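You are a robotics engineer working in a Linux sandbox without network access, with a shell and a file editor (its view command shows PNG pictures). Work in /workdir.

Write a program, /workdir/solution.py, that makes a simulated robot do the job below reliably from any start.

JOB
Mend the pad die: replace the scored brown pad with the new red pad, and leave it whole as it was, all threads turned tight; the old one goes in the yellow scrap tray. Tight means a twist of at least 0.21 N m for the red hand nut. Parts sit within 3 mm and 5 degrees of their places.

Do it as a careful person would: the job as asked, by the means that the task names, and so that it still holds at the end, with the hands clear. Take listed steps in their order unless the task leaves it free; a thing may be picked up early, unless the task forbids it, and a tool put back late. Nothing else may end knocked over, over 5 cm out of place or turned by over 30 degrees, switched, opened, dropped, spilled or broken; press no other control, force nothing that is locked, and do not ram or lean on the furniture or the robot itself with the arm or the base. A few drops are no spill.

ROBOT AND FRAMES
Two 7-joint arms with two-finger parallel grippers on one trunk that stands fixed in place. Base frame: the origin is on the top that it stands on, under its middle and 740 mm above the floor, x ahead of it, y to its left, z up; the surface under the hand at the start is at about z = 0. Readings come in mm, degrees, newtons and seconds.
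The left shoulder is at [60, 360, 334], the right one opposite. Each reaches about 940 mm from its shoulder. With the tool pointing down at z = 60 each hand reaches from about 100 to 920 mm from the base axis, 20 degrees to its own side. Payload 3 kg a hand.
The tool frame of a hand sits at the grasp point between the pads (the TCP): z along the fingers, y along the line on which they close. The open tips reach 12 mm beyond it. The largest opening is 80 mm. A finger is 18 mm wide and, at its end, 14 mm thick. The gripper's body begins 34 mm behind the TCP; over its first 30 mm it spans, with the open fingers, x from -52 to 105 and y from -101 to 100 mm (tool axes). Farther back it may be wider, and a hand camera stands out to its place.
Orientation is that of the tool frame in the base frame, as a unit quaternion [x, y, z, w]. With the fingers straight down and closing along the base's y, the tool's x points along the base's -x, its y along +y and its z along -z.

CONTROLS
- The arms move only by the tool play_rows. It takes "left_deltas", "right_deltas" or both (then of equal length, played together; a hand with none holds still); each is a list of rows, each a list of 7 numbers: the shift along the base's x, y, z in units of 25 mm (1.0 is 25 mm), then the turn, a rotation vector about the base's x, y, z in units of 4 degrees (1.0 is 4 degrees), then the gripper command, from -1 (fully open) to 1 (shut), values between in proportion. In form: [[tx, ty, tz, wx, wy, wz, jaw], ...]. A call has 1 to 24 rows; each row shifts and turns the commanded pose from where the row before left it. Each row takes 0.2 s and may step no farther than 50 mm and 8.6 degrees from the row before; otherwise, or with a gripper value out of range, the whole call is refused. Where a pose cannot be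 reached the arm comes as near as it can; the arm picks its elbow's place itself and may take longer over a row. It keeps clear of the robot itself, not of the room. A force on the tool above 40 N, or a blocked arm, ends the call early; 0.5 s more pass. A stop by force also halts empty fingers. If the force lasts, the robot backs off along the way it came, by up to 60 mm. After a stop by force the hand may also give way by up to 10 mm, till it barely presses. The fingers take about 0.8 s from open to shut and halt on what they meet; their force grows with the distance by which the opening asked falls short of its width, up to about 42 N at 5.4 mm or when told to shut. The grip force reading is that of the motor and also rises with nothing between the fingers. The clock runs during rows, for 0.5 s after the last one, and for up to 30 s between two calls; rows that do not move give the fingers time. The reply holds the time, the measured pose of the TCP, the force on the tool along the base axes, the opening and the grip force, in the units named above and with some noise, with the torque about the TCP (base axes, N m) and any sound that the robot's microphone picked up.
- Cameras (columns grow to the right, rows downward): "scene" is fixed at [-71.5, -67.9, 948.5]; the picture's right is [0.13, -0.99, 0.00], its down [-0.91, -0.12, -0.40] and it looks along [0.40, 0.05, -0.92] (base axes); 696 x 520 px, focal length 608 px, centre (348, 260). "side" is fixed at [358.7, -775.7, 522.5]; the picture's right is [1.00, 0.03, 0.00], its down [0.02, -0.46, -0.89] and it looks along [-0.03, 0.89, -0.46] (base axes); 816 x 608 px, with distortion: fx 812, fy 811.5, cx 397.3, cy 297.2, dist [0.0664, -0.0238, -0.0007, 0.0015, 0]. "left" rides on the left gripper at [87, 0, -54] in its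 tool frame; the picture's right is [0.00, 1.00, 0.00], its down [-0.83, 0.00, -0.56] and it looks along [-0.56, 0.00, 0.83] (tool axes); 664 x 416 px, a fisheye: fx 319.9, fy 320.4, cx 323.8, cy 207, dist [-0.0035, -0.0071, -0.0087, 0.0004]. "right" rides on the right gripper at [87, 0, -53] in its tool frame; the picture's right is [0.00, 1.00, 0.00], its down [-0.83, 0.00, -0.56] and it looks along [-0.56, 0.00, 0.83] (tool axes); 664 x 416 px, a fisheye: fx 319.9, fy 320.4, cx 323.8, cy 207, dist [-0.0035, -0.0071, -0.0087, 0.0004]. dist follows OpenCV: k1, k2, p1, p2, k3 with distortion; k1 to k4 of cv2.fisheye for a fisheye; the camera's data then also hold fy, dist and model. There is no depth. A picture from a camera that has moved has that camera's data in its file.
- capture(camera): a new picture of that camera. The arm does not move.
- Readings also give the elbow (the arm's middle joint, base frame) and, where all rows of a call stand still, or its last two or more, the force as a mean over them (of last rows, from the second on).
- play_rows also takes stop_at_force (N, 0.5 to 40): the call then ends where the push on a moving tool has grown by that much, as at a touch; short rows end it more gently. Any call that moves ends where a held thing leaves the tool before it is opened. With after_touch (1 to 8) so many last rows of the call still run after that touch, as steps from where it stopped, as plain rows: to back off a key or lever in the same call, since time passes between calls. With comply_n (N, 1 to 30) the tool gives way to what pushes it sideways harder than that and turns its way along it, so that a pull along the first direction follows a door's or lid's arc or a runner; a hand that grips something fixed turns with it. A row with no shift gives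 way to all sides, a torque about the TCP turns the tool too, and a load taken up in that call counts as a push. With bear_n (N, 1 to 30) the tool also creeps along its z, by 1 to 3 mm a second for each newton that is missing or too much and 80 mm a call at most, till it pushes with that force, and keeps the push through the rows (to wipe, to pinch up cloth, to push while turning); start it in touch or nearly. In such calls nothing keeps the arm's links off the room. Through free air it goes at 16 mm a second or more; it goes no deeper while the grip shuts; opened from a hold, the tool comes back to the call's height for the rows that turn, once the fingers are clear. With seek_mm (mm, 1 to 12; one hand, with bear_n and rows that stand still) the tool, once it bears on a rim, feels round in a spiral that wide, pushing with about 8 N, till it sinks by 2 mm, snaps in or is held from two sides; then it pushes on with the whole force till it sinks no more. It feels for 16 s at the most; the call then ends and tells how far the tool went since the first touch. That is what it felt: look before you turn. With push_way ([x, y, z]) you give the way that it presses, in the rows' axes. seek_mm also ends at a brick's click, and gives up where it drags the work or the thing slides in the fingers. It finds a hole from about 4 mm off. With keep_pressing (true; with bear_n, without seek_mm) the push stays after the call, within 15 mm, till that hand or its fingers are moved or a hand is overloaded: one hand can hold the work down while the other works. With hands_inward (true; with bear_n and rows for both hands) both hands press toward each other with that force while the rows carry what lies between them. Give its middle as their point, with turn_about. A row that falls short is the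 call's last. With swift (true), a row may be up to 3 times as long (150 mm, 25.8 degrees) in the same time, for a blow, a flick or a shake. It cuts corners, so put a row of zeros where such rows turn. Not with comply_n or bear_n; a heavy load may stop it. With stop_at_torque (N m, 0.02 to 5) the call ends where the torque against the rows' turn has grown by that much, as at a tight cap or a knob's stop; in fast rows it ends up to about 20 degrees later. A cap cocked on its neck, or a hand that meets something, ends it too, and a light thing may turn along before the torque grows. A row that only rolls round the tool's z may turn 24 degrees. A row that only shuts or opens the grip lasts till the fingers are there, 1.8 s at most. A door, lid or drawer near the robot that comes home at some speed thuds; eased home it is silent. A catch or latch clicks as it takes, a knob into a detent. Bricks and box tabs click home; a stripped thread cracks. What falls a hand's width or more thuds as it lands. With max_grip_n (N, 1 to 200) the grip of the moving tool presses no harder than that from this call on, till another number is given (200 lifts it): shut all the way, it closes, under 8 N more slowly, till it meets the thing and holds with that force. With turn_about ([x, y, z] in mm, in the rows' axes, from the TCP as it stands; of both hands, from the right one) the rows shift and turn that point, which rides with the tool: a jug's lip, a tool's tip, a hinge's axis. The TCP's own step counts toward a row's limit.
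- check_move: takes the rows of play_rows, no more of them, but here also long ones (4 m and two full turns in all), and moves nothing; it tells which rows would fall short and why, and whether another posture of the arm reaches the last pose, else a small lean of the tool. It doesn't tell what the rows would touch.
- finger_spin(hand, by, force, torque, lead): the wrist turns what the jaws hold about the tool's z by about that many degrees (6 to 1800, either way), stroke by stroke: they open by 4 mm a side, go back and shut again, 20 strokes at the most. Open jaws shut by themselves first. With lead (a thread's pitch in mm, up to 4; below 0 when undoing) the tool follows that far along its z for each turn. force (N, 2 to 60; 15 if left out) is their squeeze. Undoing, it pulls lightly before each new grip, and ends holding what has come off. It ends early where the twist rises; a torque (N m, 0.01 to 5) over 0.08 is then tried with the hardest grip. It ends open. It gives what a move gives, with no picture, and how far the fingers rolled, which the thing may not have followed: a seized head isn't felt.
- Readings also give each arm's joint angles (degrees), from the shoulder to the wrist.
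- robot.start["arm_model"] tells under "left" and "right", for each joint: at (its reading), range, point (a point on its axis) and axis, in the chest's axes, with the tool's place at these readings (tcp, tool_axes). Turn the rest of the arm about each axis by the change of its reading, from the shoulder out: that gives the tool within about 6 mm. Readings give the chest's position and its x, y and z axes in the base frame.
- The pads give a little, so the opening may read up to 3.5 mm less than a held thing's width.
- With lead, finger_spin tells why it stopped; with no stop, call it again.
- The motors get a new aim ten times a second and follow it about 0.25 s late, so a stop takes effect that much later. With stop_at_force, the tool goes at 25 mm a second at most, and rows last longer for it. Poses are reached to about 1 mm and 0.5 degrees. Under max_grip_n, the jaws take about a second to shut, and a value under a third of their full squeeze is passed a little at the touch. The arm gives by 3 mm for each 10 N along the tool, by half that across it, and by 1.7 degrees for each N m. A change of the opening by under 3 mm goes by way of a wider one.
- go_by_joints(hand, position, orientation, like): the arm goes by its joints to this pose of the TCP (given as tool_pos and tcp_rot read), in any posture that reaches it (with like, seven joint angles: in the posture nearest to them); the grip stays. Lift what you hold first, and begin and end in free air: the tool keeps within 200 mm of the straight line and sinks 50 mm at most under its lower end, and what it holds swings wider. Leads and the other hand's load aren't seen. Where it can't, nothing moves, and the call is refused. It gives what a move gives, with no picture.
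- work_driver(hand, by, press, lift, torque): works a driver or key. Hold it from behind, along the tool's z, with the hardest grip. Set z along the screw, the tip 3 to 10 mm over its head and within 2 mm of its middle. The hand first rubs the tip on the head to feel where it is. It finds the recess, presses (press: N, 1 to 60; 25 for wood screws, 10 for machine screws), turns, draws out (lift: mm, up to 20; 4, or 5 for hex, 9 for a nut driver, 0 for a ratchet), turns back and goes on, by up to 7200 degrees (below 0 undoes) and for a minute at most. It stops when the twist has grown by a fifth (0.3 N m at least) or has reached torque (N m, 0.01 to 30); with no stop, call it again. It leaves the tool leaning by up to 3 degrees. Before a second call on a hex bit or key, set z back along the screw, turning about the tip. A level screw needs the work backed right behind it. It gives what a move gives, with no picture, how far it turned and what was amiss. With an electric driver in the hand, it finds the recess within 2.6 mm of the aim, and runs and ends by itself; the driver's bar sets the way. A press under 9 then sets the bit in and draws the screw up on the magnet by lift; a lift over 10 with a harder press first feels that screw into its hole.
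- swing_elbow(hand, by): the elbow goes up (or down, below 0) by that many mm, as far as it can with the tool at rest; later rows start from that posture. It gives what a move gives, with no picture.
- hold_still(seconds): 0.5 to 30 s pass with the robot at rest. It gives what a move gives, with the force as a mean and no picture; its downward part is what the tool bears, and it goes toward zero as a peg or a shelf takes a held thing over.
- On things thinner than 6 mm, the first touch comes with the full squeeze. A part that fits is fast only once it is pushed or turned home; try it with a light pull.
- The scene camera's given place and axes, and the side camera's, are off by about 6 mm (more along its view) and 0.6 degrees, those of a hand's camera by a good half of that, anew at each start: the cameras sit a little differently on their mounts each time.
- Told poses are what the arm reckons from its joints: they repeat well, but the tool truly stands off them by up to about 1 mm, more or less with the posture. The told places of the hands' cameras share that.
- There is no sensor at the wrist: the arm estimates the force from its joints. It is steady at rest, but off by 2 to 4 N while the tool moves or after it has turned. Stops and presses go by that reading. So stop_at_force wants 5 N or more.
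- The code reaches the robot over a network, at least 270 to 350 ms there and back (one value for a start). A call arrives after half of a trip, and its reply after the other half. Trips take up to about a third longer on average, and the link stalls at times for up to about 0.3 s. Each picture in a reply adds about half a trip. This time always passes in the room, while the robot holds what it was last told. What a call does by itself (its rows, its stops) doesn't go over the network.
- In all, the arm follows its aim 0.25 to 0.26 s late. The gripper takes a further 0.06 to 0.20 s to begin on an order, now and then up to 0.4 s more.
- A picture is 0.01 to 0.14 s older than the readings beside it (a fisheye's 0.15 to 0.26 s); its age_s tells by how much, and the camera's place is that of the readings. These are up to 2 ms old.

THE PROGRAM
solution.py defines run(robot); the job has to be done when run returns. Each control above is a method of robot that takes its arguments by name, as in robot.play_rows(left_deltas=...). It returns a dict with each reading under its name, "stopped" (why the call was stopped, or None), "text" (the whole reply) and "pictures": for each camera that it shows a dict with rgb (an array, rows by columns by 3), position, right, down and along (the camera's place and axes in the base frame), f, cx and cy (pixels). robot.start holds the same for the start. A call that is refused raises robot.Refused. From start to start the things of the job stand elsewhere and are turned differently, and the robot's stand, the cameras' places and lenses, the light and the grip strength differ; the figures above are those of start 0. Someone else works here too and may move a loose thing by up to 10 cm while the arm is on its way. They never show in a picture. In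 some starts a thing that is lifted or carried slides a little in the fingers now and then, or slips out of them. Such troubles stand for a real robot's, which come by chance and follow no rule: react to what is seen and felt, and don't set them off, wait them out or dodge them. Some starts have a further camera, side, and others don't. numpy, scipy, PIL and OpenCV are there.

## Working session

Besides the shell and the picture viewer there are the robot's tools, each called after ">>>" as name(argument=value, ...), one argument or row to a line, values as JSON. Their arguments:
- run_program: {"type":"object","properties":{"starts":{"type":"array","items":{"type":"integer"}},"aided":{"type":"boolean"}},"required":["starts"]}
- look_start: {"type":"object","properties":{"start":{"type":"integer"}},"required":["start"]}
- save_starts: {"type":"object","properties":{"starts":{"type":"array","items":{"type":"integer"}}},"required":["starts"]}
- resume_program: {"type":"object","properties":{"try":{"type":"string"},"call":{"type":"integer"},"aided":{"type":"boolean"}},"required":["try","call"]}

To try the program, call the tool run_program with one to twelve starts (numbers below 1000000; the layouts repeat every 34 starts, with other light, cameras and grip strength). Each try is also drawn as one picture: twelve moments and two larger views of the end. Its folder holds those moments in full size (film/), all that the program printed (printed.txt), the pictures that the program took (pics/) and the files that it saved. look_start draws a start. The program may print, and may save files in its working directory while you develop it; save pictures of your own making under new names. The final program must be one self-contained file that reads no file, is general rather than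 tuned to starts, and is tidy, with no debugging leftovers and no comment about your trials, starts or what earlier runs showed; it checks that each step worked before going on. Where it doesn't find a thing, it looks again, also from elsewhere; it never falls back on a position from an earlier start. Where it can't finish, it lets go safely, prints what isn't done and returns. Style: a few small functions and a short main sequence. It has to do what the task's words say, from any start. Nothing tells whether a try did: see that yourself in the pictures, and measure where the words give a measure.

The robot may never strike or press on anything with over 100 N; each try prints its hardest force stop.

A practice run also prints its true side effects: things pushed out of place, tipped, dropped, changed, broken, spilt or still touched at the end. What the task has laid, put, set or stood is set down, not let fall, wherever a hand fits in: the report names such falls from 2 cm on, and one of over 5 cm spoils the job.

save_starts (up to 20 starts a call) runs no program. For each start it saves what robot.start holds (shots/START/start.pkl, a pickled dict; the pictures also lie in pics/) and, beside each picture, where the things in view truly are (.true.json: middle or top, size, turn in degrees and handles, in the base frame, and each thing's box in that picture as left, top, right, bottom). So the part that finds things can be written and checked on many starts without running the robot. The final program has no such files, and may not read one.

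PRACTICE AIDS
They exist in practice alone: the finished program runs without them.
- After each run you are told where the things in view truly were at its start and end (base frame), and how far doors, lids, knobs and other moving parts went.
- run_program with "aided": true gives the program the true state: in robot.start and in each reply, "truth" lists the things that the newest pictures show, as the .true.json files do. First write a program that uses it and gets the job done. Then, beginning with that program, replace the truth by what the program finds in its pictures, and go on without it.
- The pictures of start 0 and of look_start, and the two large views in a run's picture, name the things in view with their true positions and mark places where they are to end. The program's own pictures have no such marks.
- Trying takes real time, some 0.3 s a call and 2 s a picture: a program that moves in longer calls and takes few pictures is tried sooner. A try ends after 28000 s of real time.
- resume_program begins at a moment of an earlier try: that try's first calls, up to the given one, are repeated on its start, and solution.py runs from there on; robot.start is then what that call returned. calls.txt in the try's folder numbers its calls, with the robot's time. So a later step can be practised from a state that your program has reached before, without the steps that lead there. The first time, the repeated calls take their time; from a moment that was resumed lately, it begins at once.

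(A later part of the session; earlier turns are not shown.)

```bash
cd /workdir && cat src/f_handling.py src/g_job.py
```

```text
# ---------------------------------------------------------------- picking up and setting down

LOOK_HEIGHT = 60        # of the hand over its grasp when it looks at a part
LIFT = 40               # of a held part over its place

Clearance = collections.namedtuple("Clearance", "cost margin extras unknown_height")
CLEARANCES = [Clearance(0, 8, (20, 14), 90), Clearance(8, 2, (20, 14, 10), 62),
              Clearance(40, 2, (20, 14, 10), 0)]


def holds(kind, awkward=False):
    """(cost, tool pose in the part's frame, span between the fingers) for ways to take a part.

    Awkward ones lean far, or come at it askew so that it turns as the fingers close.
    """
    leans = (0, -15, 15, -30, 30, -45, 45) if awkward else (0,)
    skews = (0, -30, 30, -45, 45) if awkward and kind.shape is PAD_SHAPE else (0,)
    ways = itertools.product(kind.grip_shifts, np.arange(0, 360, kind.period), leans, skews)
    return [((shift / 10) ** 2 + (lean / 8) ** 2 + 10 * bool(lean) + abs(skew),
             pose(shift, 0, kind.grip_height, turn + skew, lean) @ FINGERS_DOWN,
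             round(kind.width / np.cos(np.radians(skew)) + 22 * np.tan(np.radians(abs(skew)))))
            for shift, turn, lean, skew in ways if not skew or abs(shift) < 25]


def alike(kind, at, cost=0):
    """(cost, pose) for a goal, and for the goals turned from it that look the same."""
    return [(cost * (turn > 0), at @ pose(yaw=turn)) for turn in np.arange(0, 360, kind.period)]


def free_spots(bench, part):
    """(cost, pose) for places on the bare table where a part can wait, and be taken up again."""
    spots, shape = [], part.kind.shape
    for x, y, turn in itertools.product(range(140, 520, 35), range(-280, 361, 40), (0, 45, 90, 135)):
        at = shape.standing(pose(x, y, yaw=yaw_of(bench.die) + turn), 0)
        room = bench.table.room(transform(at, shape.points))
        if room > 15:
            cost = norm(at[:2, 3] - part.at[:2, 3]) / 60 + (max(70 - room, 0) / 20) ** 2
            spots.append((cost + bool(turn) + min(arm.strain(arm.over(at[:3, 3])) for arm in bench.arms), at))
    _, grasp, span = holds(part.kind)[0]
    roomy = ((cost, at @ pose(yaw=turn)) for cost, at in sorted(spots, key=first) for turn in (0, 180)
             if finger_opening(bench, part, at @ pose(yaw=turn) @ grasp, span, CLEARANCES[0]))
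    return list(itertools.islice(roomy, 24))


def finger_opening(bench, part, tool, span, clearance):
    """How wide to open round a part at this tool pose; None if the hand doesn't fit there."""
    for extra in clearance.extras:
        opening = min(span + extra, 80)
        hand = hand_shape(opening, clearance.margin)
        points = transform(tool, hand.points)
        if (points[:, 2].min() > 0 and gap((hand, tool), bench.placed(part)) > 0
                and bench.table.room(points[points[:, 2] < clearance.unknown_height], True) > 0):
            return opening
    return None


def choose(bench, part, arms, ways, goals):
    """The easiest (arm, grasp, opening, goal) that is clear and in reach, or None."""
    options = []
    for arm, (hold_cost, grasp, span) in itertools.product(arms, ways):
        cost = hold_cost + arm.strain(part.at @ grasp)
        options += [(cost + goal_cost + arm.strain(goal @ grasp), arm, grasp, span, goal)
                    for goal_cost, goal in goals]
    options = [(cost + clearance.cost, clearance, *rest)
               for cost, *rest in options for clearance in CLEARANCES]
    openings, in_reach = {}, {}

    def opening_at(tool, span, clearance):
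        key = tool.tobytes(), clearance
        if key not in openings:
            openings[key] = finger_opening(bench, part, tool, span, clearance)
        return openings[key]

    def reachable(arm, tool):
        key = arm, tool.tobytes()
        if key not in in_reach:
            in_reach[key] = arm.can_reach(raised(tool, LOOK_HEIGHT), tool)
        return in_reach[key]

    for _, clearance, arm, grasp, span, goal in sorted(options, key=first):
        opening = arm.opening if arm.load else opening_at(part.at @ grasp, span, clearance)
        if (opening and (arm.load or reachable(arm, part.at @ grasp))
                and opening_at(goal @ grasp, part.kind.width, clearance) and reachable(arm, goal @ grasp)):
            return arm, grasp, opening, goal
    return None


def look_at(bench, part, view):
    part.at = bench.seen_at(part, view)
    if part.at is None:
        raise Trouble(f"the {part.name} is not where it was")


def reach_for(bench, part, ways, goals):
    """Bring open fingers round a part, following it if it has moved.

    Gives the arm and its grasp, or None if there is no way to take the part to one of the goals.
    """
    arms = bench.arms
    for _ in range(5):
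        choice = choose(bench, part, arms, ways, goals())
        if not choice and len(arms) > 1:
            return None
        if not choice:
            bench.park()
            arms = bench.arms
            continue
        arm, grasp, opening, _ = choice
        arms, planned, arm.jaw = [arm], part.at, 1 - opening / 40
        bench.travel(arm, raised(planned @ grasp, LOOK_HEIGHT))
        look_at(bench, part, arm.view())
        if near(part.at, planned, 4, 4 if part.kind is not NUT else 25):
            planned = part.at
            touched = arm.feel_to(planned @ grasp)
            seen = bench.seen_at(part, arm.view())
            if not touched and seen is not None and near(seen, planned, 3, 25):
                return arm, grasp
            arm.go(raised(arm.tool, LOOK_HEIGHT))
    raise Trouble(f"the fingers did not get round the {part.name}")


def check_hold(bench, arm, view):
    """See how the held part sits in the fingers now."""
    part, view = arm.load, view.ignoring(bench.lookalikes(arm.load))
    part.at = fit([view], part.kind, part.at, bench.placed(part), part.kind.slide,
                  (24, 12, 6, 3, 3), arm.tool[:3, :3])
    arm.grasp = inv(part.at) @ arm.tool


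def pick_up(bench, part, goals, awkward=False):
    """Take a part so that it can go to one of the goals, by way of a handier spot if need be."""
    reached = reach_for(bench, part, holds(part.kind, awkward), goals)
    if not reached and not awkward:
        transfer(bench, part, lambda: free_spots(bench, part), awkward=True)
        bench.survey(part)
        reached = reach_for(bench, part, holds(part.kind), goals)
    if not reached:
        raise Trouble(f"no hand has a clear way with the {part.name}")
    arm, grasp = reached
    if part.kind is NUT and bench.on_die(part):
        unscrew(bench, arm, part)
    arm.set_jaws(0)
    if abs(arm.opening - part.kind.width) > 4:
        raise Trouble(f"the fingers closed to {arm.opening} mm on the {part.name}")
    arm.load, arm.grasp = part, moved(grasp, turn=(0, 0, -wrapped(yaw_of(grasp), part.kind.period)))
    if arm.play(arm.rows([raised(arm.tool, LIFT)], step=5), stop_at_force=20):
        raise Trouble(f"the {part.name} sticks")
    check_hold(bench, arm, arm.view())
    return arm


def lower(bench, arm, goals):
    """Carry the held part to one of its goals and lower it until it rests there; gives that goal."""
    part = arm.load
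    for _ in range(3):
        choice = choose(bench, part, [arm], [(0, arm.grasp, part.kind.width)], goals())
        if not choice:
            raise Trouble(f"there is no clear way to set the {part.name} down")
        goal = choice[-1]
        bench.travel(arm, raised(goal @ arm.grasp, LIFT))
        check_hold(bench, arm, arm.view())
        arm.go(raised(goal @ arm.grasp, LIFT - 8))
        arm.feel_to(raised(goal @ arm.grasp, -1))
        if part.at[2, 3] - goal[2, 3] > 3 and part.kind is not NUT:
            arm.play([[0] * 6 + [arm.jaw]] * 2, bear_n=8, seek_mm=4, push_way=[0, 0, -1])
        if abs(part.at[2, 3] - goal[2, 3]) < 3:
            return goal
        arm.go(at_height(arm.tool, (goal @ arm.grasp)[2, 3] + LIFT))
    raise Trouble(f"the {part.name} does not go down into its place")


def put_down(bench, arm, goals):
    """Set the held part down, let go, rise, and see where it has stayed."""
    part = arm.load
    part.at, arm.load = lower(bench, arm, goals), None
    arm.set_jaws(arm.opening + 10)
    arm.go(raised(arm.tool, LOOK_HEIGHT))
    look_at(bench, part, arm.view())


def transfer(bench, part, goals, awkward=False):
    put_down(bench, pick_up(bench, part, goals, awkward), goals)


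# ---------------------------------------------------------------- the nuts

STROKE = 180
STROKE_RISE = PITCH * STROKE / 360


def seat_under(bench, nut):
    return min((bench.die @ seat for seat in NUT_SEATS), key=lambda at: norm(difference(at, nut.at)[0]))


def regrip(arm, seat, height, turn):
    """Open the fingers and turn them round a nut that stands so high over its seat."""
    tool = arm.over(seat[:3, 3] + (0, 0, height + NUT.grip_height), turn)
    arm.jaw = 1 - (NUT.width + 11) / 40
    shift, angle = difference(arm.tool, tool)[0], turn - arm.wrist(arm.tool)[1]
    lean = difference(moved(arm.tool, turn=(0, 0, angle)), tool)[1]
    count = int(abs(angle) / 23) + 1
    arm.play([[0] * 6 + [arm.jaw]] + [[0, 0, 0, 0, 0, angle / count / 4, arm.jaw]] * count)
    if not near(arm.tool, tool, 0.8, 0.7):
        arm.go(tool)
    arm.jaw = 1


def thread_holds(arm):
    """Pull lightly at the gripped nut; if it holds, the hand is eased back."""
    before = arm.tool[2, 3]
    arm.play([[0, 0, 1.5 / 25, 0, 0, 0, 1]] * 2 + [[0] * 6 + [1]])
    holds = arm.tool[2, 3] - before < 2
    if holds:
        arm.play([[0, 0, -3 / 25, 0, 0, 0, 1]])
    return holds


def unscrew(bench, arm, nut):
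    """Turn a nut up its stud until it comes free in the fingers."""
    seat = seat_under(bench, nut)
    height = nut.at[2, 3] - seat[2, 3]
    for _ in range(24):
        regrip(arm, seat, height, -STROKE / 2)
        arm.roll(STROKE, STROKE_RISE)
        height = min(height + STROKE_RISE, THREAD_LENGTH)
        nut.at = raised(seat, height)
        if height == THREAD_LENGTH and not thread_holds(arm):
            return
    raise Trouble(f"the {nut.name} does not come off")


def screw_down(bench, arm, nut):
    """Start the held nut on its stud and run it down to just over its seat."""
    seat, height = seat_under(bench, nut), THREAD_LENGTH
    if tilt_of(arm.grasp @ FINGERS_DOWN) > 4 or norm(arm.grasp[:2, 3]) > 1.5:
        raise Trouble(f"the {nut.name} sits askew in the fingers")
    arm.go(arm.over(seat[:3, 3] + (0, 0, height + arm.grasp[2, 3]), STROKE / 2))
    for stroke in range(11):
        if stroke:
            regrip(arm, seat, height, STROKE / 2)
        arm.roll(-STROKE, -STROKE_RISE)
        height -= STROKE_RISE
        if not stroke and not thread_holds(arm):
            raise Trouble(f"the {nut.name} has not caught the thread")
        nut.at, arm.load = raised(seat, height), None


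def tighten(bench, arm, nut):
    seat = seat_under(bench, nut)
    for twist in (TWISTS[0],) * 2 + (TWISTS[1],) * 2:
        regrip(arm, seat, 0, STROKE / 2)
        reply = arm.robot.finger_spin(hand=arm.side, by=360, force=25, torque=twist, lead=PITCH)
        arm.read(reply)
        arm.jaw = 1 - arm.opening / 40
        if "torque asked for" in (reply["stopped"] or ""):
            nut.at = seat
            arm.go(raised(arm.tool, LOOK_HEIGHT))
            arm.view()
            return
    raise Trouble(f"the {nut.name} does not get tight")


# ---------------------------------------------------------------- the job

def set_aside(bench, part):
    bench.survey(part)
    transfer(bench, part, lambda: free_spots(bench, part))


def scrap(bench, pad):
    bench.survey(pad, bench.tray)
    transfer(bench, pad, lambda: alike(pad.kind, pad.kind.shape.standing(bench.tray.at, TRAY_FLOOR)))


def install(bench, part, seat):
    bench.survey(part)
    transfer(bench, part, lambda: alike(part.kind, bench.die @ seat, 20 * (part.kind is KEEPER)))


def fasten(bench, nut, seat):
    bench.survey(nut)
    goals = lambda: alike(NUT, raised(bench.die @ seat, THREAD_LENGTH))
    arm = pick_up(bench, nut, goals)
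    lower(bench, arm, goals)
    screw_down(bench, arm, nut)
    tighten(bench, arm, nut)


def free_hands(bench):
    """Set down whatever is held, and open the fingers."""
    for arm in bench.arms:
        if arm.load:
            put_down(bench, arm, lambda: free_spots(bench, arm.load))
        elif arm.jaw == 1:
            arm.set_jaws(arm.opening + 12)


def succeeds(bench, step, *things):
    for _ in range(5):
        try:
            free_hands(bench)
            step(bench, *things)
            return True
        except (Trouble, bench.robot.Refused) as trouble:
            print(f"Trouble: {trouble}.")
    return False


def run(robot):
    bench = Bench(robot)
    steps = [("find the die", find_die),
             *[(f"take off the {nut.name}", set_aside, nut) for nut in bench.nuts],
             ("take off the keeper plate", set_aside, bench.keeper),
             ("lay the brown pad in the tray", scrap, bench.old_pad),
             ("put in the red pad", install, bench.new_pad, PAD_SEAT),
             ("put on the keeper plate", install, bench.keeper, KEEPER_SEAT),
             *[(f"screw the {nut.name} tight", fasten, nut, seat)
               for nut, seat in zip(bench.nuts, NUT_SEATS)]]
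    while steps and succeeds(bench, *steps[0][1:]):
        steps.pop(0)
    succeeds(bench, Bench.park)
    print("Not done: " + "; ".join(step[0] for step in steps) if steps else "The die is mended.")
```

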